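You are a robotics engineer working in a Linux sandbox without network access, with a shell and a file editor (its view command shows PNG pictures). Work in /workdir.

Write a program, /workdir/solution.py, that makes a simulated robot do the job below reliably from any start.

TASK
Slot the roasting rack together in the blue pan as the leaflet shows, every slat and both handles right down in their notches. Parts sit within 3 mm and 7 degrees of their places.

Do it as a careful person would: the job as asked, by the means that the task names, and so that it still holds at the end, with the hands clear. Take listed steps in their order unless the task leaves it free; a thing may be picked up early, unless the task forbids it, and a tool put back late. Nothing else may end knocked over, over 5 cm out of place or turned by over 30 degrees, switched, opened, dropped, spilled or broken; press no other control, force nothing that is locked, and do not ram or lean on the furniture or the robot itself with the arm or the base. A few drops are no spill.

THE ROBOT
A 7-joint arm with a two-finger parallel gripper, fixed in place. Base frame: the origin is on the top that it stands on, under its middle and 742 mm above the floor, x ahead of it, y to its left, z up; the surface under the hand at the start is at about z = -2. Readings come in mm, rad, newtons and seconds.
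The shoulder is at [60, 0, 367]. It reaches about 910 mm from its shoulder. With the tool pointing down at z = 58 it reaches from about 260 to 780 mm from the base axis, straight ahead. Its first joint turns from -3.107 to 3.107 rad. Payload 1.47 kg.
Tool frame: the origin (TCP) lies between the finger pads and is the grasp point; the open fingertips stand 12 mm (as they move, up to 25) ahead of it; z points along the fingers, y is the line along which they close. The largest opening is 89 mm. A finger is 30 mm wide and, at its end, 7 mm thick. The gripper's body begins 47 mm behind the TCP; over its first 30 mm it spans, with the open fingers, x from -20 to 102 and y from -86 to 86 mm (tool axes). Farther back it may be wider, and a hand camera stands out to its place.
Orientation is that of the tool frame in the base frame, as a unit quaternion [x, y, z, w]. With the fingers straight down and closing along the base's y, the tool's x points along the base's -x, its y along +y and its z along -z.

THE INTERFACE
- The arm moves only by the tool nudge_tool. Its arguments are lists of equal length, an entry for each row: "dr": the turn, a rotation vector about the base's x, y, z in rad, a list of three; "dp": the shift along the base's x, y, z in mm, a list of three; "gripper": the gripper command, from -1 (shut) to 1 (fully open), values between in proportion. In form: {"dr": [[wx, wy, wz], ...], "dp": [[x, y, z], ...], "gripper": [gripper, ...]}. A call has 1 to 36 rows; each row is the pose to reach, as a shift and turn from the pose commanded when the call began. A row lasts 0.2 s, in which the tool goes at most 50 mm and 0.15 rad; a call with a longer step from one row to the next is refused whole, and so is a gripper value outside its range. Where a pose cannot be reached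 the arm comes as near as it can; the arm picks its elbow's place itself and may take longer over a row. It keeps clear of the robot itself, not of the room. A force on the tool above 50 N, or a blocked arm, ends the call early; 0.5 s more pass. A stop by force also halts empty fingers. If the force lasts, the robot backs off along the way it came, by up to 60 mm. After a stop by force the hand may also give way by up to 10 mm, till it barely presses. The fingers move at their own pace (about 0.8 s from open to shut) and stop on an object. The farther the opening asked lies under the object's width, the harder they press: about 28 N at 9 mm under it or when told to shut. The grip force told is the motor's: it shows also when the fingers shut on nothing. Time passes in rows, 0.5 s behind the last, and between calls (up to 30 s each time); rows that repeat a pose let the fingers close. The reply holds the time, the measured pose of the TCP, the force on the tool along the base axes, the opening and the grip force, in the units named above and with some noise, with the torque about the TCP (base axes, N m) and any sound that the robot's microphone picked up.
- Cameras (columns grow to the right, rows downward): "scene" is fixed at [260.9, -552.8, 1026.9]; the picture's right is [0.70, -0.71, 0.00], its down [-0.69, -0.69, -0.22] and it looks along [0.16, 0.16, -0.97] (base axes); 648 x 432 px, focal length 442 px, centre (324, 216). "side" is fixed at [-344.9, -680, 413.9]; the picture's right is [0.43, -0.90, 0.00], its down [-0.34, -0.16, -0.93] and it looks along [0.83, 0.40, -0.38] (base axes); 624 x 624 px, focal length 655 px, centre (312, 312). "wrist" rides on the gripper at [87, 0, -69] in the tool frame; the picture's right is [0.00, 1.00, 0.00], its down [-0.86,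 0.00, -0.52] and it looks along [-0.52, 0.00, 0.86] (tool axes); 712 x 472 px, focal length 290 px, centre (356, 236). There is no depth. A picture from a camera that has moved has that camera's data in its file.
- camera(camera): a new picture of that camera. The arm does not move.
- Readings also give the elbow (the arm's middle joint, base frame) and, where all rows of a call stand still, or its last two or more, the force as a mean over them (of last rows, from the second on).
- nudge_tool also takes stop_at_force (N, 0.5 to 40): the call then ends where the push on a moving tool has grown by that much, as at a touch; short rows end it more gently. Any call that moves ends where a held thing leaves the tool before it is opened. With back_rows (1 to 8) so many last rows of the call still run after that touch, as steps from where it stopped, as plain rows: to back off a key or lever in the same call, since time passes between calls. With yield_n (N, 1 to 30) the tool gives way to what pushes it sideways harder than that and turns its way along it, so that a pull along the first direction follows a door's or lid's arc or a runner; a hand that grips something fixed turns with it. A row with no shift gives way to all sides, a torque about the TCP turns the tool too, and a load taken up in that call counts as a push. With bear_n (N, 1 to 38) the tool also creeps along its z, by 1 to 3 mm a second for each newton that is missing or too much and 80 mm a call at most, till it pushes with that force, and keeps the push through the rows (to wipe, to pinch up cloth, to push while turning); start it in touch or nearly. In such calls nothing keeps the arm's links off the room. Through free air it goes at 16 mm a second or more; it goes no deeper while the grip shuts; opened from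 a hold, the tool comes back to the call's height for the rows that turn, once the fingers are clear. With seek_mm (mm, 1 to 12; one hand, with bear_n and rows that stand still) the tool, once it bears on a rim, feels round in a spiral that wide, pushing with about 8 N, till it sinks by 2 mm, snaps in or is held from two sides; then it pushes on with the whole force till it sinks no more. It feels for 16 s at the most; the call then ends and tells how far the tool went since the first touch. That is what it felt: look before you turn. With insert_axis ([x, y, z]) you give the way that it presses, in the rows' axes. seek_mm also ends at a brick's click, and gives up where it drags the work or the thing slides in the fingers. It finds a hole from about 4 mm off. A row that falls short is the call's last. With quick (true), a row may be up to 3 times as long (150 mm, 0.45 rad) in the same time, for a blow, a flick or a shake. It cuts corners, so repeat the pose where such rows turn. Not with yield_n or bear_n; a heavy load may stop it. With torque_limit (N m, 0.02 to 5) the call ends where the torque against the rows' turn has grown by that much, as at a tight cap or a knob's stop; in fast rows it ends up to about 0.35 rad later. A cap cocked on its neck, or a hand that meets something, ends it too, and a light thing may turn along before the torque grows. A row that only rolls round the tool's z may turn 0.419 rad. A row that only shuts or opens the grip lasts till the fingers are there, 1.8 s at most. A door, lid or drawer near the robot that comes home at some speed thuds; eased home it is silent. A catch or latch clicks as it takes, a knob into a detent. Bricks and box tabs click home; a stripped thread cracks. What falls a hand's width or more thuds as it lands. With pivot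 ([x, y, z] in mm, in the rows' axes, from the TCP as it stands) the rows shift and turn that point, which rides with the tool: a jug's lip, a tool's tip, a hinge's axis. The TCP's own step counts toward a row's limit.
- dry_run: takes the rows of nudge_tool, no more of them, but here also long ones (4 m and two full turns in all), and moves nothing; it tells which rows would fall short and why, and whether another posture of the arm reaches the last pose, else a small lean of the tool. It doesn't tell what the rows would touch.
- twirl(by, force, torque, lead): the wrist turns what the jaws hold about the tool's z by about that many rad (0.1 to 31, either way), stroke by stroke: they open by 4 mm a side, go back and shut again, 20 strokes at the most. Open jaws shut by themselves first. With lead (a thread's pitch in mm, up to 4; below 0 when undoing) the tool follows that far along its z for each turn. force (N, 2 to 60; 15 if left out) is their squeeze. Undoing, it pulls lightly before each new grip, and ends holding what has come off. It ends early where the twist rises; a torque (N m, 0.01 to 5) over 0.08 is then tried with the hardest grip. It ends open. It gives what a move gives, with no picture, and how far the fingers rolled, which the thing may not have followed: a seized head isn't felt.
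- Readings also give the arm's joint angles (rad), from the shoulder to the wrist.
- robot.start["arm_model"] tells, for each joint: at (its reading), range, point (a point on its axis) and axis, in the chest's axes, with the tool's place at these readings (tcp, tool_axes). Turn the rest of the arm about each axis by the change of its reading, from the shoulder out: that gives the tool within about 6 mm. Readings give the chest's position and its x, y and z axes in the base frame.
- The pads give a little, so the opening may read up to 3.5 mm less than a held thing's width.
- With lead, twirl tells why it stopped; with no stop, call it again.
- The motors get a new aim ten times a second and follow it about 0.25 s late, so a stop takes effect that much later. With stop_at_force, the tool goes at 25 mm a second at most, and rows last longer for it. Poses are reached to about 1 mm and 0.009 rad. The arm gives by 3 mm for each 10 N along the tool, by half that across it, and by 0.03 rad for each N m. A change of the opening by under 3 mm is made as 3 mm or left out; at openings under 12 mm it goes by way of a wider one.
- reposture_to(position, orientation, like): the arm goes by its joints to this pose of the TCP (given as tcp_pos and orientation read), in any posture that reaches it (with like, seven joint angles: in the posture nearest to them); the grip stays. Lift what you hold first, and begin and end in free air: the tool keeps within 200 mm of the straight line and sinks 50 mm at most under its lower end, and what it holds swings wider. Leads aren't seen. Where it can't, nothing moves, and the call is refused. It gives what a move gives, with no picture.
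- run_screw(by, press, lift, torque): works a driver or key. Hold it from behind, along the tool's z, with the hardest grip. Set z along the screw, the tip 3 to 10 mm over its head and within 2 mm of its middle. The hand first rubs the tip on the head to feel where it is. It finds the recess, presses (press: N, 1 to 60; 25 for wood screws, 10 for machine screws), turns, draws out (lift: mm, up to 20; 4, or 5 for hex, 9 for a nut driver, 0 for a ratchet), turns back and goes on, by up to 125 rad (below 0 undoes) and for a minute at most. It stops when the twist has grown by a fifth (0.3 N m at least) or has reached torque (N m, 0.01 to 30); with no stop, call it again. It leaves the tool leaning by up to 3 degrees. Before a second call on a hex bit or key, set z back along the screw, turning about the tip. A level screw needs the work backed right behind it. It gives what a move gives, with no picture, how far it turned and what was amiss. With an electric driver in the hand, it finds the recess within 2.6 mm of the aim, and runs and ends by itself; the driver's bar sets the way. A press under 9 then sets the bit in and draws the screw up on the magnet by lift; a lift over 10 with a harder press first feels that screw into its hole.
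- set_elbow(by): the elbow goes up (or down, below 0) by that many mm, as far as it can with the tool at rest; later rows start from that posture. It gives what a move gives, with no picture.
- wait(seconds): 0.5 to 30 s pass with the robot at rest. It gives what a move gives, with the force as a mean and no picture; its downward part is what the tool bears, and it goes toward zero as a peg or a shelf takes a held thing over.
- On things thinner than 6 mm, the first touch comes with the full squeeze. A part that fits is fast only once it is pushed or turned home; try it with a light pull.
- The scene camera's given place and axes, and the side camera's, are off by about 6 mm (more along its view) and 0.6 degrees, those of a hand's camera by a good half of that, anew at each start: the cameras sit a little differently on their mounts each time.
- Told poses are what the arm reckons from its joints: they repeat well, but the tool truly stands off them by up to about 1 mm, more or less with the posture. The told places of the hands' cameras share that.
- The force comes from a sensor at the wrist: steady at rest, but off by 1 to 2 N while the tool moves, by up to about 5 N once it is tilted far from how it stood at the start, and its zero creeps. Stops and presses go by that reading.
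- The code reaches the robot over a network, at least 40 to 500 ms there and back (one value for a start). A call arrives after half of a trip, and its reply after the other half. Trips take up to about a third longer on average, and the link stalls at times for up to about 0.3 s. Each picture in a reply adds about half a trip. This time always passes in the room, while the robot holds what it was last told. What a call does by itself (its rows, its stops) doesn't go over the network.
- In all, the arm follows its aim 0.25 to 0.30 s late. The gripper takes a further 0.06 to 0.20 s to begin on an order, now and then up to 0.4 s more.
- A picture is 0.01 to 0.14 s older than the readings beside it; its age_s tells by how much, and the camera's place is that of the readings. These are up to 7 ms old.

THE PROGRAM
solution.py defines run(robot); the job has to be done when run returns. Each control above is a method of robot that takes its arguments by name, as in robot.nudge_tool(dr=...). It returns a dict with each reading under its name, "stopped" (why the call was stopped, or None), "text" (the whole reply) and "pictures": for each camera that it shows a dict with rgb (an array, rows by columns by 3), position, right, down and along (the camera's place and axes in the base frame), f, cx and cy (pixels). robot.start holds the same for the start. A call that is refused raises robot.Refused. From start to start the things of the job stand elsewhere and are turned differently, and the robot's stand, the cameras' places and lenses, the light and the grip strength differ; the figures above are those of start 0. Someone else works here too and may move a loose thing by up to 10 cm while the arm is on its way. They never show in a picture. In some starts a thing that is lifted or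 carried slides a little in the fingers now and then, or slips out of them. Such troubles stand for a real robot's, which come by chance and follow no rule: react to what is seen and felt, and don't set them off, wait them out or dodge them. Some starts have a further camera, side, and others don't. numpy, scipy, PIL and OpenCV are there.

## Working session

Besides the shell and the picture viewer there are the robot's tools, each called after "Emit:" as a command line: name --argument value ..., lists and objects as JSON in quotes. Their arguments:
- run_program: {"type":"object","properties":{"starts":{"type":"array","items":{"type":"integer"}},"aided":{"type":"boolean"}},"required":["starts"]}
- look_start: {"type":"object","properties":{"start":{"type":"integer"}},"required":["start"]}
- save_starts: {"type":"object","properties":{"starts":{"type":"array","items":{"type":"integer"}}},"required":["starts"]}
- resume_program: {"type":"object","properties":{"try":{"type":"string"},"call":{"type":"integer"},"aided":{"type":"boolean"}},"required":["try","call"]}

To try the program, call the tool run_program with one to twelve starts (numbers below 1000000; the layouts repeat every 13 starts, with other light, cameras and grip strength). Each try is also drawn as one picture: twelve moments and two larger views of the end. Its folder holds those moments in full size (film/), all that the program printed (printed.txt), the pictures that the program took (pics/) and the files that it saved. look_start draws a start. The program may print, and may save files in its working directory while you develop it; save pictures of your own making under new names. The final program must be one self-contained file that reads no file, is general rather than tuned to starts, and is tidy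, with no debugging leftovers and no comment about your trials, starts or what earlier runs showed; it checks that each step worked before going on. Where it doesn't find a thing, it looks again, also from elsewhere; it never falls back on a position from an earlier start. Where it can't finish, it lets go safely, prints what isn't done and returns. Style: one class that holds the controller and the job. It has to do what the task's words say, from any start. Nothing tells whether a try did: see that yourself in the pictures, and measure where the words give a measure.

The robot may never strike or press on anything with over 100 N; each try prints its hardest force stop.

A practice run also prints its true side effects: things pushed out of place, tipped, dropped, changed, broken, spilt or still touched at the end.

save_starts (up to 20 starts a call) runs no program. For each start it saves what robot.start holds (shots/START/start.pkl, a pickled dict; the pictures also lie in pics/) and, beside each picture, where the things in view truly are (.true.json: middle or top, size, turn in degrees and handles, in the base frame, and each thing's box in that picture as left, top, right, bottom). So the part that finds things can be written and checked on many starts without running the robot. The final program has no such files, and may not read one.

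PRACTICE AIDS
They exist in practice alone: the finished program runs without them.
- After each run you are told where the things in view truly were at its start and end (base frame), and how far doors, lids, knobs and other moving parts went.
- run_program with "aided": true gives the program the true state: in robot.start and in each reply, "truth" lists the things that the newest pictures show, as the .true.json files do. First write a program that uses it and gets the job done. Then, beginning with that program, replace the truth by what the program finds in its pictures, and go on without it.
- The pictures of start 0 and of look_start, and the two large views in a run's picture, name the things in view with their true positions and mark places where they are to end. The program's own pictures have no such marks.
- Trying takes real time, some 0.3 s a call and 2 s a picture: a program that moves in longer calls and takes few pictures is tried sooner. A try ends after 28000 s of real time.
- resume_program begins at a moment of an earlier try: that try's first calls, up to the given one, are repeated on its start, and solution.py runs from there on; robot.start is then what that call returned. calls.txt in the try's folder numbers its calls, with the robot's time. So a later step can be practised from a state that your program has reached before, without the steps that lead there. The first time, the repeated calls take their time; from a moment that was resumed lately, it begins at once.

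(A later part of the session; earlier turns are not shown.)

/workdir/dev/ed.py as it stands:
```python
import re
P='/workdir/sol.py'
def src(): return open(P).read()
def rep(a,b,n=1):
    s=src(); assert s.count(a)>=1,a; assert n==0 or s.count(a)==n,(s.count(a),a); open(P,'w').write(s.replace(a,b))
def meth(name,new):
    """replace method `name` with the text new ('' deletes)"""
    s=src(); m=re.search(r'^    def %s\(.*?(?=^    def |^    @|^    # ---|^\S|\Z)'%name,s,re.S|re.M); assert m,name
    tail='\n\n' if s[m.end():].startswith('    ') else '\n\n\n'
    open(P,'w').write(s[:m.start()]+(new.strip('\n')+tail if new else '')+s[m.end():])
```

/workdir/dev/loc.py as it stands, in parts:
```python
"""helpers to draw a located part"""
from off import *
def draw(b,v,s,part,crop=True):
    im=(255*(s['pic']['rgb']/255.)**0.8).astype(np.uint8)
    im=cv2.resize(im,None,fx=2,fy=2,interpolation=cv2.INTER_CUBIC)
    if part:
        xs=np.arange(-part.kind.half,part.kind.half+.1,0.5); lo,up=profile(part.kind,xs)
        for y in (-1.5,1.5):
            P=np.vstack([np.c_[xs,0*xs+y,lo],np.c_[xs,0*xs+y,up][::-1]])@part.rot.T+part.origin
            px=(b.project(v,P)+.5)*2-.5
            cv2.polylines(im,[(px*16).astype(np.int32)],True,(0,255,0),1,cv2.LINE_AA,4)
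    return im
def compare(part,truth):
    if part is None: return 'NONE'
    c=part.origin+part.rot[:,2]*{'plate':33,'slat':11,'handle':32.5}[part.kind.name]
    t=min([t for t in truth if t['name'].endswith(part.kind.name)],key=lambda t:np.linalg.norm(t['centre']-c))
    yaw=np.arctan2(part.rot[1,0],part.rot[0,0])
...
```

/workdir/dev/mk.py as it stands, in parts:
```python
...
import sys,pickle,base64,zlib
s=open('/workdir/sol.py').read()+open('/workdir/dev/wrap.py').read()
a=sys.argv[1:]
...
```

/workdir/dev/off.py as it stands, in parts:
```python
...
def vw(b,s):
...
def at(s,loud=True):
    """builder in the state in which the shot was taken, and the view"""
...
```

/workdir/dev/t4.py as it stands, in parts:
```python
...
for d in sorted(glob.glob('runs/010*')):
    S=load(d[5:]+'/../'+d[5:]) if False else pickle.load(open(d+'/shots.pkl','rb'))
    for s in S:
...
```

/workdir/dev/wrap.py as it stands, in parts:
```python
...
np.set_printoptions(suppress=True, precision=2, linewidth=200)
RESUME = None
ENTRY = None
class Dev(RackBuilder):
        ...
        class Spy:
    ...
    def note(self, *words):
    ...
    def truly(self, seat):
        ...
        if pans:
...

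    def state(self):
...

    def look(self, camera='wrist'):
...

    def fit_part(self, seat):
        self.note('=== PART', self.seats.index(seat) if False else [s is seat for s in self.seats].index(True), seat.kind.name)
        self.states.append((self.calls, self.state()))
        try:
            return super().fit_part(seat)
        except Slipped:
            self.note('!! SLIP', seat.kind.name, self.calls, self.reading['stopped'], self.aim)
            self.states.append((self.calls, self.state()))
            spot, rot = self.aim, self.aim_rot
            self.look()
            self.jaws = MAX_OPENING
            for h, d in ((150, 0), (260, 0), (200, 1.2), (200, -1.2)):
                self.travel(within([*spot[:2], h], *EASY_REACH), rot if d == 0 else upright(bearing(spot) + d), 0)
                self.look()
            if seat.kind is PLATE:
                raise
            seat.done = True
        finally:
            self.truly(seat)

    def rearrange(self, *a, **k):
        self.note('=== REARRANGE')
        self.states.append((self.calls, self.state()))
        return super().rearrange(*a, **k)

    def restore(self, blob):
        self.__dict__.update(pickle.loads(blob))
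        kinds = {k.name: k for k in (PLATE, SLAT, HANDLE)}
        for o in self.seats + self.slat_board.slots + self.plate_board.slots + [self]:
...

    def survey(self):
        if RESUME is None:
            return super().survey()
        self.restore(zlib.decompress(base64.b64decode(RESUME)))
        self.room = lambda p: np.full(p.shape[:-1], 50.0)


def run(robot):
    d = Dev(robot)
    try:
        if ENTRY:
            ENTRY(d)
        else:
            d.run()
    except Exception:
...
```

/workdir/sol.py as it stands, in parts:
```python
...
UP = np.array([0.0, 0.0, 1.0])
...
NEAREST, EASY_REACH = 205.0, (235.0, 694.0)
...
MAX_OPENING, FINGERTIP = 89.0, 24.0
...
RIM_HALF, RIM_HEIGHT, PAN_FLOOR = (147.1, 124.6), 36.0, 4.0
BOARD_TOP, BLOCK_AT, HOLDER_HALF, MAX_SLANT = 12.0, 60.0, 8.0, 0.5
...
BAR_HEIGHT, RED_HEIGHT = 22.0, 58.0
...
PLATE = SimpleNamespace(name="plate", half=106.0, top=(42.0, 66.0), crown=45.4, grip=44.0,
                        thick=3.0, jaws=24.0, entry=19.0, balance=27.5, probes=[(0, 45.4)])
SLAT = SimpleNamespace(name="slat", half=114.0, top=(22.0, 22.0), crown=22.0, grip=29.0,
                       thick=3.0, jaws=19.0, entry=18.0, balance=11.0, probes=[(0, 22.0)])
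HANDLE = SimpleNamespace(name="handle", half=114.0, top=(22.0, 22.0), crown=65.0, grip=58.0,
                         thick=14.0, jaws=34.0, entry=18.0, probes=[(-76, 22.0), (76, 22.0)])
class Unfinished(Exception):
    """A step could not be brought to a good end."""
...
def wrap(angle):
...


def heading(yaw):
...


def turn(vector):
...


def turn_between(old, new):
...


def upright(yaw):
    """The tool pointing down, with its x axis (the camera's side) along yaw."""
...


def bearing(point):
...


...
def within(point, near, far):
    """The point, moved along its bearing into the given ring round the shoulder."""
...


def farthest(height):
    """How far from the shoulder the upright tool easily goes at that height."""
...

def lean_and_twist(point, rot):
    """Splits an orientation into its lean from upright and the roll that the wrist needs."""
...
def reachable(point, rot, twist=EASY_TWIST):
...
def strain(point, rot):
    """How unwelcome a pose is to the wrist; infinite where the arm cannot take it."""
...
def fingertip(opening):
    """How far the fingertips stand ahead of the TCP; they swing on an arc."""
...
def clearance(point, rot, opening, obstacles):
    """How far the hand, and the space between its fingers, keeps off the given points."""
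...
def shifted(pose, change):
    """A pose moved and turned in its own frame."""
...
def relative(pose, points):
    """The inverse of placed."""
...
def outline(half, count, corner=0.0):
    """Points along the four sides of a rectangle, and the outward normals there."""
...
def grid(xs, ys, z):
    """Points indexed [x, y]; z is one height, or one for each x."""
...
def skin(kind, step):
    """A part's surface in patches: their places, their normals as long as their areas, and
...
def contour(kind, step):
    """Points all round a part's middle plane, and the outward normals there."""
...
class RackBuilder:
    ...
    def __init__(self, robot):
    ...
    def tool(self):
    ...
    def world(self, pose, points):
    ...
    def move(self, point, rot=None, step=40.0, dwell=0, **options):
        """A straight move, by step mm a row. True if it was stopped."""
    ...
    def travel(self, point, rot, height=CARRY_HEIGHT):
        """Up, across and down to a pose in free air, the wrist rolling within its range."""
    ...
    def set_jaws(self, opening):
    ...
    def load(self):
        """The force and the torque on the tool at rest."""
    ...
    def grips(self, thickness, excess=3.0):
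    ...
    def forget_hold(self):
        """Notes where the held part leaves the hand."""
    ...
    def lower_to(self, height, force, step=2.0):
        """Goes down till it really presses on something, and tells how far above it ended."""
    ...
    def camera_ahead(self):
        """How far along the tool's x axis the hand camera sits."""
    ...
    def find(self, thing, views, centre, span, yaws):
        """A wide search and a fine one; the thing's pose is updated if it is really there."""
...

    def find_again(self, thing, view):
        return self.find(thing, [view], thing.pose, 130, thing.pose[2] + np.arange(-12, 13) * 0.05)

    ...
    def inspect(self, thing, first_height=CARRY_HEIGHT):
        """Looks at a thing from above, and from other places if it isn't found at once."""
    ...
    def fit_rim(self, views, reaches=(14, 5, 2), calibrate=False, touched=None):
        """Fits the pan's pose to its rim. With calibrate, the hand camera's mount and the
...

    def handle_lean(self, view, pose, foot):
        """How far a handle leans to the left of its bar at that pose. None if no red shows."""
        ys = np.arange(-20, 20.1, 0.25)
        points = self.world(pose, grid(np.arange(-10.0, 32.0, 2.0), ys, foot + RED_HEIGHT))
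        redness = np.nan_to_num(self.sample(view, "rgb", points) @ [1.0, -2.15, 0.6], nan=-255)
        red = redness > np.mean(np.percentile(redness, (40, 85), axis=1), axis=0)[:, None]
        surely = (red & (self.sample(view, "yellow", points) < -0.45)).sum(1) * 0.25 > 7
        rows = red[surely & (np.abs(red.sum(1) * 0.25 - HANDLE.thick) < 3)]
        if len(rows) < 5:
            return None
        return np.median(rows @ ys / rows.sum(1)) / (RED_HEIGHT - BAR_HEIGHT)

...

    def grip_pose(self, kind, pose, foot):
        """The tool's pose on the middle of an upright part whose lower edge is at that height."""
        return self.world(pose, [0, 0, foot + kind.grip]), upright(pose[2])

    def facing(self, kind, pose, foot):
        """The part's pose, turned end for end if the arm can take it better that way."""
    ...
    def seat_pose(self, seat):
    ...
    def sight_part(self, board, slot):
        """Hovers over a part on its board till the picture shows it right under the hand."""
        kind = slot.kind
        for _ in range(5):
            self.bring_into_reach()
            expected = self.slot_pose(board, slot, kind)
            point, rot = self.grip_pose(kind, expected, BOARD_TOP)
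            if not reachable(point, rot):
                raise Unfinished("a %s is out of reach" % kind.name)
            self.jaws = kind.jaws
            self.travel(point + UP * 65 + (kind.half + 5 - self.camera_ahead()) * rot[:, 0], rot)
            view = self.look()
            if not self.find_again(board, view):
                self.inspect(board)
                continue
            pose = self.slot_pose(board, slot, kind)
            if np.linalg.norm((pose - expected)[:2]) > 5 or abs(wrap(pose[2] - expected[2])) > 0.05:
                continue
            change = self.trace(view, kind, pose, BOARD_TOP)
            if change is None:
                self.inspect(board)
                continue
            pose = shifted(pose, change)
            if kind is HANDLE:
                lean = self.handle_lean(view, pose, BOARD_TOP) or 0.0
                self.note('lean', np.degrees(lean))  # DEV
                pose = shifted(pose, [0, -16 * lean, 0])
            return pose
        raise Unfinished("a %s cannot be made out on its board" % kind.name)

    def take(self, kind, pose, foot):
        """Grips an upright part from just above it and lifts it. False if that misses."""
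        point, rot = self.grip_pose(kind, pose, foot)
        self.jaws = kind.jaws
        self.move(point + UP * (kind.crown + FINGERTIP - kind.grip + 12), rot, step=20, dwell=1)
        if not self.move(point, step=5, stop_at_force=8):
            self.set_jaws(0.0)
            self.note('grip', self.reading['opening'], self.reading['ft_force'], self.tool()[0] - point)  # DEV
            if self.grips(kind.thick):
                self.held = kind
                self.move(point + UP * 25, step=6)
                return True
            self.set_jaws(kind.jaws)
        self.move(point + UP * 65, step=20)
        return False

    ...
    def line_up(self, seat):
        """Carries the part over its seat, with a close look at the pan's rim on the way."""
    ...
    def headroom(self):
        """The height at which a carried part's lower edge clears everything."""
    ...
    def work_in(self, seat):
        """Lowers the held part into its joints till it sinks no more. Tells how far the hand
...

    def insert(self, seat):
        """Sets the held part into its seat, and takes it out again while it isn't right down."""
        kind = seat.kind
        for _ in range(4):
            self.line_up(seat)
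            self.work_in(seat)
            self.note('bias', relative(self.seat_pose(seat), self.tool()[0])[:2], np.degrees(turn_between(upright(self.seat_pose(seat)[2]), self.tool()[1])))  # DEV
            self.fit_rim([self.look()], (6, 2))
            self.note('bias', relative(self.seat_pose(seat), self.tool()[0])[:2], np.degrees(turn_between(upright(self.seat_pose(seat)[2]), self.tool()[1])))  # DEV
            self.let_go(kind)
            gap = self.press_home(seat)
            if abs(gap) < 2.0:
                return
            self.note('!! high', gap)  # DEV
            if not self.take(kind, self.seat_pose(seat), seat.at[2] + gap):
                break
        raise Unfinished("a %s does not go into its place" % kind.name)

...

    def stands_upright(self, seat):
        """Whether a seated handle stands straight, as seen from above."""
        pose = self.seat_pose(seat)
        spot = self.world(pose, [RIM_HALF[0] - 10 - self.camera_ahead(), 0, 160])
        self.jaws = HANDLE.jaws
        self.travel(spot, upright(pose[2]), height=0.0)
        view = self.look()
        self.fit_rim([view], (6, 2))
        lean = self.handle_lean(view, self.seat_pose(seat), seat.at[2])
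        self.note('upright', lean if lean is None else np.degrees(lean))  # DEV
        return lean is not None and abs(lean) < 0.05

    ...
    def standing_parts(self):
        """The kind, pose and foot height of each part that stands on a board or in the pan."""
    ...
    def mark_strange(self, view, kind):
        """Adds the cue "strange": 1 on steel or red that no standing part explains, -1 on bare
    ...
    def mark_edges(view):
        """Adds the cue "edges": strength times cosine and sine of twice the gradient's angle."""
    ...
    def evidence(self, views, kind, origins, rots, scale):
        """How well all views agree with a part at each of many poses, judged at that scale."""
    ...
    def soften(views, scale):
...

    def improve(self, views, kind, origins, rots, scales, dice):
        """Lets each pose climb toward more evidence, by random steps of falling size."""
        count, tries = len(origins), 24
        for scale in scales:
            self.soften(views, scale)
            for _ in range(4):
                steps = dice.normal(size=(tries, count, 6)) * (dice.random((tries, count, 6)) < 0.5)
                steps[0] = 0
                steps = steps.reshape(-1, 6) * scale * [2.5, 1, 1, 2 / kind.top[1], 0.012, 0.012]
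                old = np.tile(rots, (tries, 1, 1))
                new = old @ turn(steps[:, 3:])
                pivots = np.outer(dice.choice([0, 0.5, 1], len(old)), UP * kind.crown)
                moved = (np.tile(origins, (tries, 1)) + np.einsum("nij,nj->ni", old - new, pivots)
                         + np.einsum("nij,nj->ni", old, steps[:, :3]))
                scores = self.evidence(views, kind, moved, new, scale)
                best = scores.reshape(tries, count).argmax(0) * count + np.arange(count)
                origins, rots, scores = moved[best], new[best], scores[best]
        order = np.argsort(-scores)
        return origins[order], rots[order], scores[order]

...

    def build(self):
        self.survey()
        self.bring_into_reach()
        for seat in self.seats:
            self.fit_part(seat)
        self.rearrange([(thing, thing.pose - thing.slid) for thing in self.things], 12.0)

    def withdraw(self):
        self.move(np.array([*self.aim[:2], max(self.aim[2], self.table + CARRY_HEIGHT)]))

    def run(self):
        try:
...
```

```bash
cd /workdir && python3 -c "
import pickle;print(pickle.load(open('/workdir/shots/0/start.pkl','rb'))['arm_model']['range'])"
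cat > dev/p.py <<'E'
from ed import *
rep('''    def handle_lean(self, view, pose, foot):
        """How far a handle leans to the left of its bar at that pose. None if no red shows."""''','''    def red_offset(self, view, pose, foot):
        """How far a handle's red grip is to the left of that pose. None if no red shows."""''')
rep("rows.sum(1)) / (RED_HEIGHT - BAR_HEIGHT)","rows.sum(1))")
rep('''                lean = self.handle_lean(view, pose, BOARD_TOP) or 0.0
''','''                lean = (self.red_offset(view, pose, BOARD_TOP) or 0.0) / (RED_HEIGHT - BAR_HEIGHT)
''')
meth('grip_pose','''
    def grip_pose(self, kind, pose, foot):
        """The tool's pose on an upright part whose lower edge is at that height."""
        return self.world(pose, self.off_grip + UP * (foot + kind.grip)), upright(pose[2])
''')
rep('''                self.move(point + UP * 25, step=6)
                return True''','''                self.move(point + UP * 25, step=6)
                self.move(self.grip_pose(kind, pose, self.headroom())[0], step=20)
                return True''')
meth('insert','''
    def insert(self, seat):
        """Sets the held part into its seat and lets go. True if it is right down."""
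        self.line_up(seat)
        self.work_in(seat)
        self.let_go(seat)
        return all([abs(self.press_home(seat, *probe)) < 2.0 for probe in seat.kind.probes])
''')
meth('let_go','''
    def over(self, seat, along=0.0, aside=0.0):
        """The tool's pose with the fingertips a little above the part in a seat."""
        pose = self.seat_pose(seat)
        height = seat.at[2] + seat.kind.crown + FINGERTIP + 14
        return self.world(pose, [along, aside, height]), upright(pose[2])

    def let_go(self, seat):
        self.forget_hold()
        self.set_jaws(seat.kind.thick + 11)
        rise = seat.kind.crown + FINGERTIP - seat.kind.grip + 12
        self.move(np.array([*self.aim[:2], max(self.aim[2] + rise, self.over(seat)[0][2])]), step=12)
''')
meth('press_home','''
    def press_home(self, seat, along, height):
        """Presses on the part's upper edge with shut fingers, and tells how high it stands."""
        point, rot = self.over(seat, along, 3.5)
        point[2] = max(point[2], self.aim[2])
        self.jaws = 0.0
        self.move(point, rot, dwell=2)
        home = self.table + seat.at[2] + height + FINGERTIP
        gap = self.lower_to(home - 4, 10) - 4
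        self.note('pressed' if abs(gap) < 2 else '!! pressed', gap)  # DEV
        self.move(point, step=12)
        return gap
''')
meth('stands_upright','''
    def straighten(self, seat):
        """Looks whether a seated handle leans in its notches, and pinches it upright if so."""
        for _ in range(4):
            self.jaws = HANDLE.jaws
            point, rot = self.over(seat, RIM_HALF[0] - 10 - self.camera_ahead())
            self.travel(within(point, NEAREST, farthest(point[2])), rot, height=0.0)
            view = self.look()
            if not self.fit_rim([view], (6, 2)):
                view = self.inspect(self.pan)
            pose = self.seat_pose(seat)
            offset = self.red_offset(view, pose, seat.at[2])
            self.note('upright', offset)  # DEV
            if offset is not None and abs(offset) < 3.0:
                return
            self.note('!! pinch', offset)  # DEV
            red, rot = self.grip_pose(HANDLE, pose, seat.at[2])
            rots = [rot @ turn([lean, 0, 0]) for lean in sorted(np.arange(-8, 9) * 0.08, key=abs)]
            rot = next((rot for rot in rots if reachable(red - 45 * rot[:, 2], rot)), None)
            if rot is None:
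                break
            self.travel(red - 45 * rot[:, 2], rot, height=170.0)
            if not self.move(red - 10 * rot[:, 2], step=5, stop_at_force=8):
                self.set_jaws(0.0)
                self.move(self.aim - UP)
                self.set_jaws(HANDLE.thick + 11)
            self.move(red - 45 * rot[:, 2], step=12)
        raise Unfinished("a handle does not stand upright")
''')
meth('fit_part','''
    def fit_part(self, seat):
        """Brings a part into its seat, and fetches it again wherever else it ends up."""
        fetch = self.pick
        for _ in range(8):
            try:
                fetch(seat.kind)
                seat.done = self.insert(seat)
            except Slipped:
                self.note('!! slipped', seat.kind.name, self.aim)  # DEV
                print("A %s slipped out of the fingers." % seat.kind.name)
            if seat.done:
                return
            fetch = self.retrieve
        raise Unfinished("a %s does not go into its place" % seat.kind.name)
''')
rep("def improve(self, views, kind, origins, rots, scales, dice):","def improve(self, views, kind, origins, rots, scales):")
rep("count, tries = len(origins), 24","count, tries, dice = len(origins), 24, self.dice")
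meth('locate','''
    def locate(self, kind, views, near):
        """The pose in space of a part that lies about near that pose, or None."""
        for view in views:
            self.mark_strange(view, kind)
            self.mark_edges(view)
        self.soften(views, 8.0)
        origins, rots = [], []
        for roll in np.arange(12) * np.pi / 6:
            wide = self.dice.choice([0.4, 1.0, 2.0], (4000, 1))
            scatter = self.dice.normal(size=(2, 4000, 3))
            places = [*near[:2], self.table + 28] + scatter[0] * wide * [45, 45, 14]
            angles = [near[2], 0, roll] + scatter[1] * wide ** [2, 1, 0] * [0.2, 0.06, 0]
            turns = Rotation.from_euler("ZYX", angles).as_matrix()
            places -= turns[:, :, 2] * kind.crown / 2
            best = np.argsort(-self.evidence(views, kind, places, turns, 8.0))[:3]
            origins.append(places[best])
            rots.append(turns[best])
        origins, rots, _ = self.improve(views, kind, np.vstack(origins), np.vstack(rots),
                                        (7, 5.5, 4, 3, 2.5))
        origins, rots, _ = self.improve(views, kind, origins[:14], rots[:14], (2.5, 2, 1.5))
        for kept, scales in ((3, np.geomspace(1.4, 0.15, 7)), (1, [0.15])):
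            origins = np.vstack([origins[:kept], origins[:kept] + rots[:kept, :, 2] * kind.top[0]])
            rots = np.vstack([rots[:kept], rots[:kept] * [1, -1, -1]])
            origins, rots, scores = self.improve(views, kind, origins, rots, scales)
            self.note("located", scores.round(), np.degrees(np.arccos(rots[:, 2, 2])).round())  # DEV
        if scores[0] < 1000:
            return None
        return SimpleNamespace(kind=kind, origin=origins[0], rot=rots[0])

    def search(self, kind):
        """Looks for a stray part from all sides: where it was last, then on the pan and boards."""
        self.jaws = MAX_OPENING
        for near in [self.last_seen] + [thing.pose for thing in self.things]:
            point = within([*near[:2], self.table + 165], EASY_REACH[0], farthest(165))
            views = []
            first = 1 if lean_and_twist(self.aim, self.aim_rot)[1] > 0 else -1
            for twist in first * np.linspace(2.2, -2.2, 4):
                self.travel(point, upright(bearing(point) - twist), height=0.0)
                views.append(self.look())
            for thing in self.things:
                if np.linalg.norm((thing.pose - near)[:2]) < 260:
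                    if not self.find_again(thing, *views) or (thing is self.pan
                                                              and not self.fit_rim(views)):
                        self.inspect(thing)
            part = self.locate(kind, views, near)
            if part:
                middle, ahead = part.origin + part.rot[:, 2] * kind.crown / 2, part.rot[:, 0]
                self.last_seen = np.array([*middle[:2], np.arctan2(ahead[1], ahead[0])])
                return part
        raise Unfinished("a fallen %s is not to be found" % kind.name)

    # ---------------------------------------------------------------- picking a fallen part up

    def holders(self):
        """The blocks on the boards and the sockets in the pan, two for each part."""
        holders = [SimpleNamespace(thing=board, pose=shifted(board.pose, [0, slot.y, 0]),
                                   floor=BOARD_TOP, height=board.block_height, empty=not slot.kind,
                                   span=(BLOCK_AT - 7, BLOCK_AT + 7))
                   for board in self.things[1:] for slot in board.slots]
        return holders + [SimpleNamespace(thing=self.pan, floor=PAN_FLOOR, height=PLATE.entry,
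                                          pose=shifted(self.pan.pose, [*seat.at[:2], seat.yaw]),
                                          empty=not seat.done, span=(85.0, 114.0))
                          for seat in self.seats[:2]]

    def obstacles(self):
        """Points on the pan's rim, the holders and the standing parts."""
        points = [self.world(self.pan.pose, outline(np.subtract(RIM_HALF, inset), 80)[0]
                             + UP * RIM_HEIGHT) for inset in (0, 5)]
        points += [self.world(pose, skin(kind, 4.0)[0] + UP * foot)
                   for kind, pose, foot in self.standing_parts()]
        for holder in self.holders():
            tops = grid(np.outer((-1, 1), np.linspace(*holder.span, 4)).ravel(),
                        np.linspace(-HOLDER_HALF, HOLDER_HALF, 4), holder.floor + holder.height)
            points.append(self.world(holder.pose, tops.reshape(-1, 3)))
        return np.vstack(points)

    def height_over_floor(self, points):
        """How far points are above the table, the board or the pan's floor beneath them."""
        heights = points[:, 2] - self.table
        for thing in self.things:
            inside = (np.abs(relative(thing.pose, points)[:, :2]) < np.add(thing.half, 1)).all(1)
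            heights = heights - inside * (PAN_FLOOR if thing is self.pan else BOARD_TOP)
        return heights

    def way_to_floor(self, point, rot, opening):
        """How far the hand can go ahead till a fingertip meets the floor."""
        tips = grid((-15, 15), np.outer((-1, 1), opening / 2 + np.array([0, 7])).ravel(),
                    fingertip(opening)).reshape(-1, 3)
        return self.height_over_floor(point + tips @ rot.T).min() / -rot[2, 2]

    def crowding(self, point, rot):
        """A cost for the camera and the back of the hand being near things that aren't known."""
        spots = point + np.array([[102, 0, -60], [-60, 0, -90]]) @ rot.T
        return 0.2 * np.clip(-self.room(spots), 0, 60).sum()

    @staticmethod
    def tool_axes_along(part, leans):
        """Orientations of the tool with its x axis along a part, and how much each leans."""
        for ahead in (part.rot[:, 0], -part.rot[:, 0]):
            across = np.cross(-UP, ahead) / np.hypot(*ahead[:2])
            rot = np.column_stack([ahead, across, np.cross(ahead, across)])
            for lean in leans:
                yield rot @ turn([lean, 0, 0]), abs(lean)

    @staticmethod
    def section(part, along, rot):
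        """A cut through a part as the tool meets it: its middle, its width, how far past the
        middle the fingertips must and may go, and a cost for what shutting them will do."""
        kind, rise = part.kind, part.rot[:, 2] @ rot
        if kind is HANDLE:
            middle = part.origin + part.rot @ [along, 0, RED_HEIGHT]
            return middle, kind.thick, 4.0, FINGERTIP, 10 * np.arccos(-rise[2])
        height = np.interp(abs(along) + 15, (0, kind.half), kind.top)
        middle = part.origin + part.rot @ [along, 0, height / 2]
        _, width, depth = np.abs(rise) * (height - kind.thick)
        slope = np.degrees(np.arcsin(np.clip(-rise[2], -1, 1)))
        cost = np.interp(slope, (-60, -35, -20, 20, 40, 60, 90), (30, 45, 12, 10, 15, 3, 0))
        if abs(slope) < 52:
            return middle, width + kind.thick, depth / 2 - 1, depth / 2 + 6, cost
        deepest = kind.crown + FINGERTIP - kind.grip - 1.5
        return middle, width + kind.thick, 9 - depth / 2, deepest - depth / 2, cost

    def plan_grasp(self, part, obstacles):
        """The best way to take a stray part, by its middle if possible. None if there is none."""
        reach = 22 if part.kind is HANDLE else part.kind.half - 14
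        plans = []
        for rot, lean in self.tool_axes_along(part, (0, 0.08, -0.08, 0.25, -0.25, 0.45, -0.45)):
            rise = part.rot[:, 2] @ rot
            roll = np.arctan2(-rise[1], -rise[2])
            later = min(cost for cost, _ in self.walls(roll)) if part.kind is HANDLE else 0
            for along in np.linspace(-reach, reach, 9):
                middle, width, least, most, cost = self.section(part, along, rot)
                cost += later + 40 * lean + 0.3 * abs(along) + 40 * (abs(along) > 30)
                for left, right in ((4, 4), (4, 1.5), (1.5, 4), (1.5, 1.5)):
                    jaws = max(width + left + right, 12.5)
                    point = middle + rot @ [0, (left - right) / 2, -fingertip(jaws)]
                    floor = self.way_to_floor(point, rot, jaws)
                    for depth in np.unique(np.minimum([least + 3, most], floor)):
                        goal = point + depth * rot[:, 2]
                        room = clearance(goal, rot, jaws, obstacles) if depth >= least else 0
                        if room > 0.3:
                            plans.append(SimpleNamespace(
                                point=goal, rot=rot, jaws=jaws, roll=roll, middle=middle,
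                                along=along * np.sign(rot[:, 0] @ part.rot[:, 0]),
                                spare=depth - least, grounded=depth == floor,
                                cost=cost + strain(goal, rot) + self.crowding(goal, rot)
                                + 6 * max(0, 3 - room) + 3 * (8 - left - right)
                                + 0.5 * (most - depth)))
        return min((plan for plan in plans if plan.cost < np.inf), key=lambda plan: plan.cost,
                   default=None)

    def seize(self, part, grasp, obstacles):
        """Shuts the fingers on a stray part and lifts it out. False if that doesn't work."""
        kind, down = part.kind, grasp.rot[:, 2]
        self.note('seize', grasp.point, np.degrees(lean_and_twist(grasp.point, grasp.rot)[0]), grasp.jaws, grasp.along, np.degrees(grasp.roll), grasp.spare, grasp.cost)  # DEV
        self.jaws = grasp.jaws
        self.travel(grasp.point - 70 * down, grasp.rot, height=165.0)
        self.move(grasp.point - 35 * down, step=12)
        self.move(grasp.point + 3 * grasp.grounded * down, step=3, stop_at_force=4)
        self.note('down', (self.tool()[0] - grasp.point) @ grasp.rot, self.reading['ft_force'])  # DEV
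        if (grasp.point - self.tool()[0]) @ down < grasp.spare + 1.5:
            self.set_jaws(0.0)
            self.note('shut', self.reading['opening'], self.reading['ft_force'])  # DEV
            if self.grips(kind.thick, grasp.jaws - kind.thick):
                sunk = (grasp.middle - self.tool()[0]) @ down
                height = sunk + (RED_HEIGHT if kind is HANDLE else kind.crown / 2 - 2)
                self.held, self.off_grip = kind, np.array([grasp.along, 0, height - kind.grip])
                start = self.aim
                if not (self.move(start + self.way_out(part, obstacles), step=4, stop_at_force=12)
                        or self.move(self.aim + UP * 50, step=5, stop_at_force=12)):
                    return True
                self.move(start, step=5, stop_at_force=20)
                self.forget_hold()
            self.set_jaws(grasp.jaws)
        self.move(self.aim - 70 * down, step=15)
        return False

    @staticmethod
    def way_out(part, obstacles):
        """A first lift that also draws a part from under whatever hangs over it."""
        points = part.origin + contour(part.kind, 4.0)[0] @ part.rot.T
        across = np.cross(UP, part.rot[:, 0])
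        above = obstacles[:, None, 2] > points[:, 2] + 3

        def cost(shift):
            apart = np.linalg.norm((obstacles[:, None] - points - shift * across)[above, :2], axis=1)
            return 0.1 * abs(shift) - apart.min(initial=4.0)

        return min((0, 5, -5, 10, -10, 16, -16), key=cost) * across + UP * 12

    def shove(self, part, obstacles):
        """Pushes a part along its length, so that an end comes free to be taken."""
        plans = []
        for way in (35, -35, 50, -50, 70, -70):
            ahead = np.sign(way) * part.rot[:, 0] * [1, 1, 0]
            moved = SimpleNamespace(kind=part.kind, origin=part.origin + abs(way) * ahead,
                                    rot=part.rot)
            grasp = self.plan_grasp(moved, obstacles)
            if grasp is None:
                continue
            cramped = max(0, -self.room((moved.origin + part.kind.half * ahead)[None])[0])
            for rot, lean in self.tool_axes_along(part, (0, 0.2, -0.2)):
                for share in np.linspace(0, 1, 5):
                    edge = part.origin + part.rot @ [-np.sign(way) * (part.kind.half + 21), 0,
                                                     share * part.kind.top[1]]
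                    for aside in (0, 4, -4):
                        start = edge + rot @ [0, aside, -FINGERTIP]
                        start += min(6, self.way_to_floor(start, rot, 0.0) - 1) * rot[:, 2]
                        path = [start + run * ahead for run in np.linspace(0, abs(way) + 6, 4)]
                        rise = max(0, max(1 - self.way_to_floor(point, rot, 0.0) for point in path))
                        path = [point + UP * rise for point in path]
                        room = min(clearance(point, rot, 0.0, obstacles) for point in path)
                        cost = (grasp.cost + cramped + 40 * lean + abs(aside) + 8 * abs(share - 0.5)
                                + max(strain(point, rot) for point in path) + 30 * max(0, 2 - room)
                                + self.crowding(start, rot))
                        plans.append((cost, path[0], path[-1], rot))
        cost, start, end, rot = min(plans, key=lambda plan: plan[0], default=[np.inf] * 4)
        if cost == np.inf:
            raise Unfinished("the fingers cannot get at a fallen %s" % part.kind.name)
        self.note('!! shove', (end - start) @ rot, cost)  # DEV
        self.jaws = 0.0
        self.travel(start + UP * 70, rot, height=165.0)
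        self.move(start, step=5, stop_at_force=5)
        self.move(self.aim + end - start, step=5, stop_at_force=10)
        self.move(self.aim + 0.05 * (start - end))
        self.move(self.aim + UP * 70, step=15)

    def make_room(self, part):
        """Slides the pan and the boards away from a part that lies on the table among them."""
        across = np.cross(UP, heading(self.pan.pose[2]))
        self.rearrange([(thing, thing.pose + 28 * np.sign((thing.pose - part.origin) @ across) * across)
                        for thing in self.things], 12.0)

    def hover_at_holder(self, aside, lowest=0.0):
        """Carries the held part over an empty holder, that far toward the tool's y from its
        slot. Tells the holder and where the tool is once its fingertips are on the floor."""
        opening = self.reading["opening"] + 4
        obstacles, plans = self.obstacles(), []
        for holder in self.holders():
            for flip in (0, np.pi) if holder.empty and holder.height >= lowest else ():
                pose = holder.pose + [0, 0, flip]
                point = self.world(pose, [self.off_grip[0], -aside, holder.floor + fingertip(opening)])
                rot = upright(pose[2])
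                cost = (strain(point, rot) + 0.1 * np.linalg.norm(point - self.aim)
                        + 3 * np.linalg.norm(turn_between(self.aim_rot, rot))
                        + 25 * max(0, 2 - clearance(point, rot, opening, obstacles)))
                plans.append((cost, holder, point, rot))
        cost, holder, point, rot = min(plans, key=lambda plan: plan[0])
        if cost == np.inf:
            raise Unfinished("there is no place to stand a fallen %s up" % self.held.name)
        self.note('holder', holder.thing.name, point, cost)  # DEV
        far = np.linalg.norm((point - self.aim)[:2]) + 150 * np.linalg.norm(turn_between(self.aim_rot, rot))
        self.travel(np.array([*point[:2], max(self.aim[2], point[2] + 45)]), rot,
                    self.headroom() + 45 if far > 110 else 0.0)
        return holder, point

    def lay_aside(self):
        """Lays the held part down where there is room to take it afresh, on its side."""
        topple = self.grips(self.held.thick)
        _, point = self.hover_at_holder(-6.0 * topple)
        self.lower_to(point[2], 4)
        self.forget_hold()
        self.set_jaws(max(self.reading["opening"] + 6, 13.0))
        if topple:
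            self.move(self.aim + UP * 6 + 16 * self.aim_rot[:, 1], step=4, stop_at_force=10)
        self.move(self.aim + UP * 60, step=12)

    def stand_up(self, side):
        """Turns a part that is held by its edges upright. Pressing it on a holder's shoulder
        tips it, and the shutting fingers push its foot, which lies to that side, under it."""
        kind = self.held
        over_shoulder = 1.17 * kind.balance - kind.crown / 2
        holder, point = self.hover_at_holder(side * (HOLDER_HALF + over_shoulder), kind.crown / 4)
        across = side * self.aim_rot[:, 1]
        gap = self.lower_to(point[2] - 8, 30) - 8
        self.note('tipped', gap, self.reading['opening'], self.reading['ft_force'])  # DEV
        along = self.off_grip[0]
        self.forget_hold()
        self.move(np.array([*self.aim[:2], self.tool()[0][2]]))
        self.set_jaws(max(self.reading["opening"] + 5, 13.0))
        gap = self.lower_to(point[2] - 5, 4) - 5
        slopes = np.radians(np.arange(30, 90, 5))
        overhang = (kind.crown * np.cos(slopes) - kind.thick * np.sin(slopes)
                    - 2 * holder.height / np.tan(slopes)).max() / 2 + 0.7
        self.move(self.aim - (over_shoulder + overhang) * across, step=3)
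        self.set_jaws(0.0)
        self.note('flipped', gap, self.reading['opening'], self.reading['ft_force'])  # DEV
        if not self.grips(kind.thick):
            self.set_jaws(max(self.reading["opening"] + 6, 13.0))
            self.move(self.aim + UP * 60, step=12)
            return False
        self.held, self.off_grip = kind, np.array([along, 0, FINGERTIP - kind.grip - 1])
        self.move(self.aim + (overhang + 3) * across + UP * 5, step=3)
        self.move(self.aim + UP * 50, step=8)
        return True

    def walls(self, roll):
        """The poses beside the plates' free ends against which a handle can be turned back
        from that roll in the fingers, each with its cost."""
        walls = []
        for seat in self.seats[-2:]:
            side = np.sign(seat.at[1])
            pose = shifted(self.pan.pose, [9, side * (PLATE.half + 1.5), np.pi * (side * roll < 0)])
            if not seat.done:
                cost = strain(self.world(pose, UP * 110), upright(pose[2]))
                walls.append((min(cost, 100) * (abs(roll) > 0.06), pose))
        return walls

    def right_handle(self, roll):
        """Swings a handle that is held by its red grip till it hangs straight down: its lower
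        edge rests against the plates' ends while the hand goes over it in an arc."""
        _, pose = min(self.walls(roll), key=lambda wall: wall[0])
        side, lean = np.sign(roll), np.clip(abs(roll) - 0.9, 0, 0.6)

        def station(share, push):
            angle = share * (abs(roll) - lean)
            rot = upright(pose[2]) @ turn([side * share * lean, 0, 0])
            red = self.world(pose, [self.off_grip[0], side * (RED_HEIGHT * np.sin(angle) - push),
                                    52 + RED_HEIGHT * np.cos(angle)])
            return red - self.off_grip[2] * rot[:, 2], rot

        point, rot = station(1.0, -8.0)
        self.travel(point + UP * 40, rot, self.headroom() + 80)
        self.move(point, step=5, stop_at_force=8)
        for share in np.linspace(1, 0, int(abs(roll) / 0.15) + 2):
            stopped = self.move(*station(share, 2.0), step=4, stop_at_force=12)
            self.note('arc', share, stopped, self.reading['ft_force'], self.reading['torque'] @ self.aim_rot)  # DEV
        self.move(*station(0.0, -4.0))
        self.move(self.aim + UP * 50, step=12)

    def retrieve(self, kind):
        """Gets a stray part back into the hand, upright."""
        cramped = 2
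        for _ in range(12):
            part = self.search(kind)
            obstacles = self.obstacles()
            obstacles = obstacles[np.linalg.norm((obstacles - part.origin) @ part.rot[:, 1:], axis=1) < 150]
            grasp = self.plan_grasp(part, obstacles)
            lowest = (part.origin + contour(kind, 10.0)[0] @ part.rot.T)[:, 2].min() - self.table
            inside = (np.abs(relative(self.pan.pose, part.origin)[:2]) < RIM_HALF).all()
            if cramped and lowest < 7 and not inside and (grasp is None or grasp.cost > 45):
                cramped -= 1
                self.note('!! room')  # DEV
                self.make_room(part)
            elif grasp is None:
                self.shove(part, obstacles)
            elif not self.seize(part, grasp, obstacles):
                self.note('!! missed')  # DEV
            elif kind is HANDLE:
                if abs(grasp.roll) > 0.06:
                    self.right_handle(grasp.roll)
                return
            elif abs(grasp.along) > 30 or (self.grips(kind.thick) and abs(grasp.roll) > np.pi / 2):
                self.note('!! aside')  # DEV
                self.lay_aside()
            elif self.grips(kind.thick) or self.stand_up(np.sign(grasp.roll)):
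                return
        raise Unfinished("a fallen %s could not be picked up" % kind.name)
''')
meth('find_again','''
    def find_again(self, thing, *views):
        return self.find(thing, views, thing.pose, 130, thing.pose[2] + np.arange(-12, 13) * 0.05)
''')
meth('build','''
    def build(self):
        self.survey()
        self.bring_into_reach()
        for seat in self.seats:
            if not seat.done:  # DEV
                self.fit_part(seat)
        self.rearrange([(thing, thing.pose - thing.slid) for thing in self.things], 12.0)
        for seat in self.seats[-2:]:
            self.straighten(seat)
''')
E
python3 dev/p.py
python3 - <<'E'
s=open('/workdir/dev/wrap.py').read()
a=s.index("    def fit_part(self, seat):"); b=s.index("    def rearrange(")
s=s[:a]+'''    def fit_part(self, seat):
        self.note('=== PART', [s is seat for s in self.seats].index(True), seat.kind.name)
        self.states.append((self.calls, self.state()))
        try:
            return super().fit_part(seat)
        finally:
            self.truly(seat)

    def pick(self, kind):
        if self.__dict__.pop('stray', False):
            return self.retrieve(kind)
        return super().pick(kind)

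    def search(self, kind):
        self.stray = True
        self.states.append((self.calls, self.state()))
        self.stray = False
        self.note('--- SEARCH', kind.name)
        part = super().search(kind)
        T = self.truths[-1][-1] if self.truths else None
        if T:
            c = part.origin + part.rot[:, 2] * {'plate': 33, 'slat': 11, 'handle': 32.5}[kind.name]
            t = min([t for t in T if t['name'].endswith(kind.name)], key=lambda t: np.linalg.norm(t['centre'] - c))
            yaw = np.arctan2(part.rot[1, 0], part.rot[0, 0])
            self.note('TRUE part err', (c - t['centre']) @ turn(UP * yaw), 'yaw', (np.degrees(yaw) - t['yaw'] + 90) % 180 - 90, 'tilt', np.degrees(np.arccos(part.rot[2, 2])), t['tilt'], 'z', c[2] - self.table)
        return part

'''+s[b:]
s=s.replace("""        self.room = lambda p: np.full(p.shape[:-1], 50.0)
""","""        self.room = lambda p: np.full(p.shape[:-1], 50.0)
        self.slat_board.block_height, self.plate_board.block_height = 8.0, 12.0
        if self.last_seen is None and self.aim[2] < 190 and self.jaws == 0:
            self.forget_hold()
            self.stray = True

    def bring_into_reach(self):
        if not self.__dict__.get('stray'):
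            super().bring_into_reach()
""")
open('/workdir/dev/wrap.py','w').write(s)
E
cat > dev/t.py <<'E'
from loc import *
for run,k in [('010_start9',PLATE),('010_start10',SLAT),('010_start13',SLAT),('010_start18',HANDLE),('010_start14',SLAT)]:
    S=load(run)
    S=[s for i,s in enumerate(S) if s['tag']=='fit_part'][1:]
    b,_=at(S[0]); V=[vw(b,s) for s in S]; b.slat_board.block_height, b.plate_board.block_height = 8.0, 12.0
    b.room = lambda p: np.full(p.shape[:-1], 50.0)
    t=time.time(); p,r=V[0].tool
    part=b.locate(k,V,[*p[:2],np.arctan2(r[1,0],r[0,0])])
    print(run,compare(part,S[1]['truth']),round(time.time()-t,1))
    if part:
        t=time.time(); o=b.obstacles(); o = o[np.linalg.norm((o - part.origin) @ part.rot[:, 1:], axis=1) < 150]
        g=b.plan_grasp(part,o); print(len(o),g and (g.cost,g.along,g.jaws,g.roll,g.spare,lean_and_twist(g.point,g.rot)),time.time()-t, b.way_out(part,o),time.time()-t)
E
python3 dev/t.py
```

```text
[[-3.05433, 3.05433], [-2.02458, 2.05949], [-3.05433, 3.05433], [-0.05236, 3.15905], [-3.05433, 3.05433], [-1.65806, 3.10669], [-3.05433, 3.05433]]
    located [6626. 6626. 6625. 5626. 5431. 5430.] [104. 104. 105.  93.  90.  90.]
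    located [6626. 4010.] [104.  76.]
010_start9 err [ -3.3   0.5 -19.8] yaw 1.3 tilt 104 true 75 10.8
3721 None 0.04682564735412598 [ 2.148 15.84  12.   ] 0.24008655548095703
    located [7389. 7389. 7388. 7106. 7105. 7105.] [85. 85. 85. 95. 96. 96.]
    located [7389. 7106.] [85. 95.]
010_start10 err [ 1.2 -0.6  0.8] yaw -0.1 tilt 85 true 90 5.5
3880 None 0.04656362533569336 [ 0.  0. 12.] 0.20236444473266602
    located [3254. 3253. 3192. 3191. 3037. 2976.] [  3.   3. 177. 177.  33. 147.]
    located [3255. 3191.] [  3. 177.]
010_start13 err [-0.1  0.   0.5] yaw 0.5 tilt 3 true 3 5.4
4972 (np.float64(0.5580068941473795), np.float64(0.0), 12.5, np.float64(-0.0016670411235720965), np.float64(6.5), (array([-0.056, -0.002,  0.   ]), np.float64(0.2742277260404542))) 0.21898198127746582 [ 0.  0. 12.] 0.33088183403015137
    located [8218. 8216. 8216. 5105. 5103. 5100.] [99. 99. 99. 82. 83. 84.]
    located [8218. 5104.] [99. 82.]
010_start18 err [-1.1 -1.5  0.1] yaw 0.7 tilt 99 true 98 7.4
391 (np.float64(32.03438010702678), np.float64(-0.0), 22.0, np.float64(1.7195415618004366), np.float64(1.6118691464663257), (array([-0.018, -0.002,  0.   ]), np.float64(-2.154084688690505))) 0.07224273681640625 [ 0.  0. 12.] 0.08209538459777832
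    located [3111. 3065. 3034. 3033. 2980. 2967.] [  1.   7.  10. 173. 170. 170.]
    located [3115. 3111.] [179.   1.]
010_start14 err [4.6 0.3 5.1] yaw -0.5 tilt 179 true 0 5.1
2665 (np.float64(32.40109776229343), np.float64(0.0), 12.5, np.float64(-3.12446899799761), np.float64(6.5), (array([-0.001, -0.014,  0.   ]), np.float64(-1.2005488811467147))) 0.18501019477844238 [ 0.  0. 12.] 0.2450416088104248
```

```bash
cd /workdir && cat > dev/mk.py <<'E'
"""python3 dev/mk.py [run_dir call]... [extra.py]: builds solution.py = sol.py + wrapper"""
import sys,pickle,base64,zlib
s=open('/workdir/sol.py').read()+open('/workdir/dev/wrap.py').read()
a=sys.argv[1:]
extra=[x for x in a if x.endswith('.py')]; a=[x for x in a if not x.endswith('.py')]
blobs=[]
for run,call in zip(a[::2],a[1::2]):
    run=run if run.startswith('runs/') else 'runs/'+run
    st=dict(pickle.load(open(run+'/states.pkl','rb')))
    st.update({x['call']:x['state'] for x in pickle.load(open(run+'/shots.pkl','rb')) if x['call'] not in st})
    blobs.append(base64.b64encode(zlib.compress(st[int(call)])))
if blobs: s=s.replace('RESUME = None','RESUME = %r'%blobs)
for x in extra: s+='\n'+open(x).read()
open('/workdir/solution.py','w').write(s)
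compile(s,'solution.py','exec')
E
python3 - <<'E'
s=open('/workdir/dev/wrap.py').read()
s=s.replace("self.restore(zlib.decompress(base64.b64decode(RESUME)))","self.restore(min((zlib.decompress(base64.b64decode(b)) for b in RESUME), key=lambda b: np.linalg.norm(pickle.loads(b)['aim'] - self.aim)))")
open('/workdir/dev/wrap.py','w').write(s)
E
cat > dev/one.py <<'E'
def ENTRY(d):
    d.survey()
    d.fit_part([s for s in d.seats if not s.done][0])
    d.withdraw()
E
python3 dev/mk.py 010_start18 292 010_start10 114 010_start9 95 010_start14 180 dev/one.py
```

```text
(no output)
```

Emit:
resume_program --try "010_start10" --call 114 --aided true

```text
start 10: the program crashed; ended at 196 s after 0 calls; force stops 0; side effects: none; picture: runs/011_start10/film.png
truly, at the start (base frame, mm): blue roasting pan middle [598.0, 47.0, 18.0], turned 135.0 degrees; notched plate middle [796.0, 293.0, 45.0], turned 143.0 degrees; notched plate middle [826.0, 333.0, 45.0], turned 143.0 degrees; red lifting handle middle [735.0, 213.0, 44.0], turned 143.0 degrees; steel slat middle [287.0, -218.0, 23.0], turned 136.0 degrees; steel slat middle [308.0, -196.0, 23.0], turned 136.0 degrees; steel slat middle [330.0, -173.0, 23.0], turned 136.0 degrees; steel slat middle [351.0, -151.0, 23.0], turned 136.0 degrees; steel slat middle [372.0, -128.0, 23.0], turned 136.0 degrees; steel slat middle [394.0, -106.0, 23.0], turned 136.0 degrees; steel slat middle [415.0, -83.0, 23.0], turned 136.0 degrees; red lifting handle middle [765.0, 253.0, 44.0], turned 143.0 degrees; rack leaflet middle [357.0, 310.0, 132.0], turned 35.0 degrees; slat board middle [351.0, -151.0, 10.0], turned 46.0 degrees
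truly, at the end (base frame, mm): blue roasting pan middle [518.0, -31.0, 18.0], turned 136.0 degrees; notched plate middle [450.0, 35.0, 37.0], turned -134.0 degrees; notched plate middle [585.0, -97.0, 37.0], turned -134.0 degrees; red lifting handle middle [606.0, 152.0, 44.0], turned 142.0 degrees; steel slat middle [220.0, -289.0, 23.0], turned 137.0 degrees; steel slat middle [241.0, -267.0, 23.0], turned 137.0 degrees; steel slat middle [263.0, -244.0, 23.0], turned 137.0 degrees; steel slat middle [284.0, -222.0, 23.0], turned 137.0 degrees; steel slat middle [305.0, -199.0, 23.0], turned 137.0 degrees; steel slat middle [326.0, -177.0, 23.0], turned 137.0 degrees; steel slat middle [376.0, -130.0, 1.0], turned 137.0 degrees; red lifting handle middle [641.0, 191.0, 44.0], turned 142.0 degrees; slat board middle [284.0, -222.0, 10.0], turned 47.0 degrees; plate board middle [656.0, 211.0, 12.0], turned 52.0 degrees; rack leaflet middle [357.0, 310.0, 132.0], turned 35.0 degrees
Traceback (most recent call last):
  File "solution.py", line 1754, in run
    d = Dev(robot)
  File "solution.py", line 1641, in __init__
    super().__init__(Spy())
    ~~~~~~~~~~~~~~~~^^^^^^^
  File "solution.py", line 242, in __init__
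    picture = robot.start["pictures"]["wrist"]
              ~~~~~~~~~~~~~~~~~~~~~~~^^^^^^^^^
KeyError: 'wrist'
```

```bash
cd /workdir && python3 - <<'E'
s=open('/workdir/dev/wrap.py').read()
s=s.replace("        super().__init__(Spy())","        spy = Spy()\n        if 'wrist' not in spy.start['pictures']:\n            spy.start = spy.camera(camera='wrist')\n        super().__init__(spy)")
open('/workdir/dev/wrap.py','w').write(s)
E
python3 dev/mk.py 010_start18 292 010_start10 114 010_start9 95 010_start14 180 dev/one.py; wc -l sol.py
```

```text
1614 sol.py
```

Emit:
resume_program --try "010_start10" --call 114 --aided true

```text
start 10: the program crashed; ended at 196 s after 1 calls; force stops 0; side effects: none; picture: runs/012_start10/film.png
truly, at the start (base frame, mm): blue roasting pan middle [598.0, 47.0, 18.0], turned 135.0 degrees; notched plate middle [796.0, 293.0, 45.0], turned 143.0 degrees; notched plate middle [826.0, 333.0, 45.0], turned 143.0 degrees; red lifting handle middle [735.0, 213.0, 44.0], turned 143.0 degrees; steel slat middle [287.0, -218.0, 23.0], turned 136.0 degrees; steel slat middle [308.0, -196.0, 23.0], turned 136.0 degrees; steel slat middle [330.0, -173.0, 23.0], turned 136.0 degrees; steel slat middle [351.0, -151.0, 23.0], turned 136.0 degrees; steel slat middle [372.0, -128.0, 23.0], turned 136.0 degrees; steel slat middle [394.0, -106.0, 23.0], turned 136.0 degrees; steel slat middle [415.0, -83.0, 23.0], turned 136.0 degrees; red lifting handle middle [765.0, 253.0, 44.0], turned 143.0 degrees; rack leaflet middle [357.0, 310.0, 132.0], turned 35.0 degrees; slat board middle [351.0, -151.0, 10.0], turned 46.0 degrees
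truly, at the end (base frame, mm): blue roasting pan middle [518.0, -31.0, 18.0], turned 136.0 degrees; notched plate middle [450.0, 35.0, 37.0], turned -134.0 degrees; notched plate middle [585.0, -97.0, 37.0], turned -134.0 degrees; red lifting handle middle [606.0, 152.0, 44.0], turned 142.0 degrees; steel slat middle [220.0, -289.0, 23.0], turned 137.0 degrees; steel slat middle [241.0, -267.0, 23.0], turned 137.0 degrees; steel slat middle [263.0, -244.0, 23.0], turned 137.0 degrees; steel slat middle [284.0, -222.0, 23.0], turned 137.0 degrees; steel slat middle [305.0, -199.0, 23.0], turned 137.0 degrees; steel slat middle [326.0, -177.0, 23.0], turned 137.0 degrees; steel slat middle [376.0, -130.0, 1.0], turned 137.0 degrees; red lifting handle middle [641.0, 191.0, 44.0], turned 142.0 degrees; slat board middle [284.0, -222.0, 10.0], turned 47.0 degrees; plate board middle [656.0, 211.0, 12.0], turned 52.0 degrees; rack leaflet middle [357.0, 310.0, 132.0], turned 35.0 degrees
Traceback (most recent call last):
  File "solution.py", line 1757, in run
    d = Dev(robot)
  File "solution.py", line 1644, in __init__
    super().__init__(spy)
    ~~~~~~~~~~~~~~~~^^^^^
  File "solution.py", line 239, in __init__
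    self.aim, self.aim_rot = self.tool()
                             ~~~~~~~~~^^
  File "solution.py", line 284, in tool
    return (np.array(self.reading["tcp_pos"], float),
                     ~~~~~~~~~~~~^^^^^^^^^^^
KeyError: 'tcp_pos'
```

```bash
cd /workdir && cat > dev/lg <<'E'
#!/bin/bash
# dev/lg run [from to]: condensed log
grep -v -E "LOOK| rim | find | strain |TRUE in hand" /workdir/runs/$1/log.txt | awk -v a=${2:-0} -v b=${3:-99999} '$1+0>=a && $1+0<=b' | sed -E 's/^ *([0-9]+) +[0-9.]+/\1/; s/-?0\.00\b/0/g; s/([0-9]{2}\.[0-9])[0-9]/\1/g; s/\.0+\b//g' | cut -c1-${W:-150}
E
chmod +x dev/lg; dev/lg $(ls runs | tail -1)
```

```text
grep: /workdir/runs/012_start10/log.txt: No such file or directory
```

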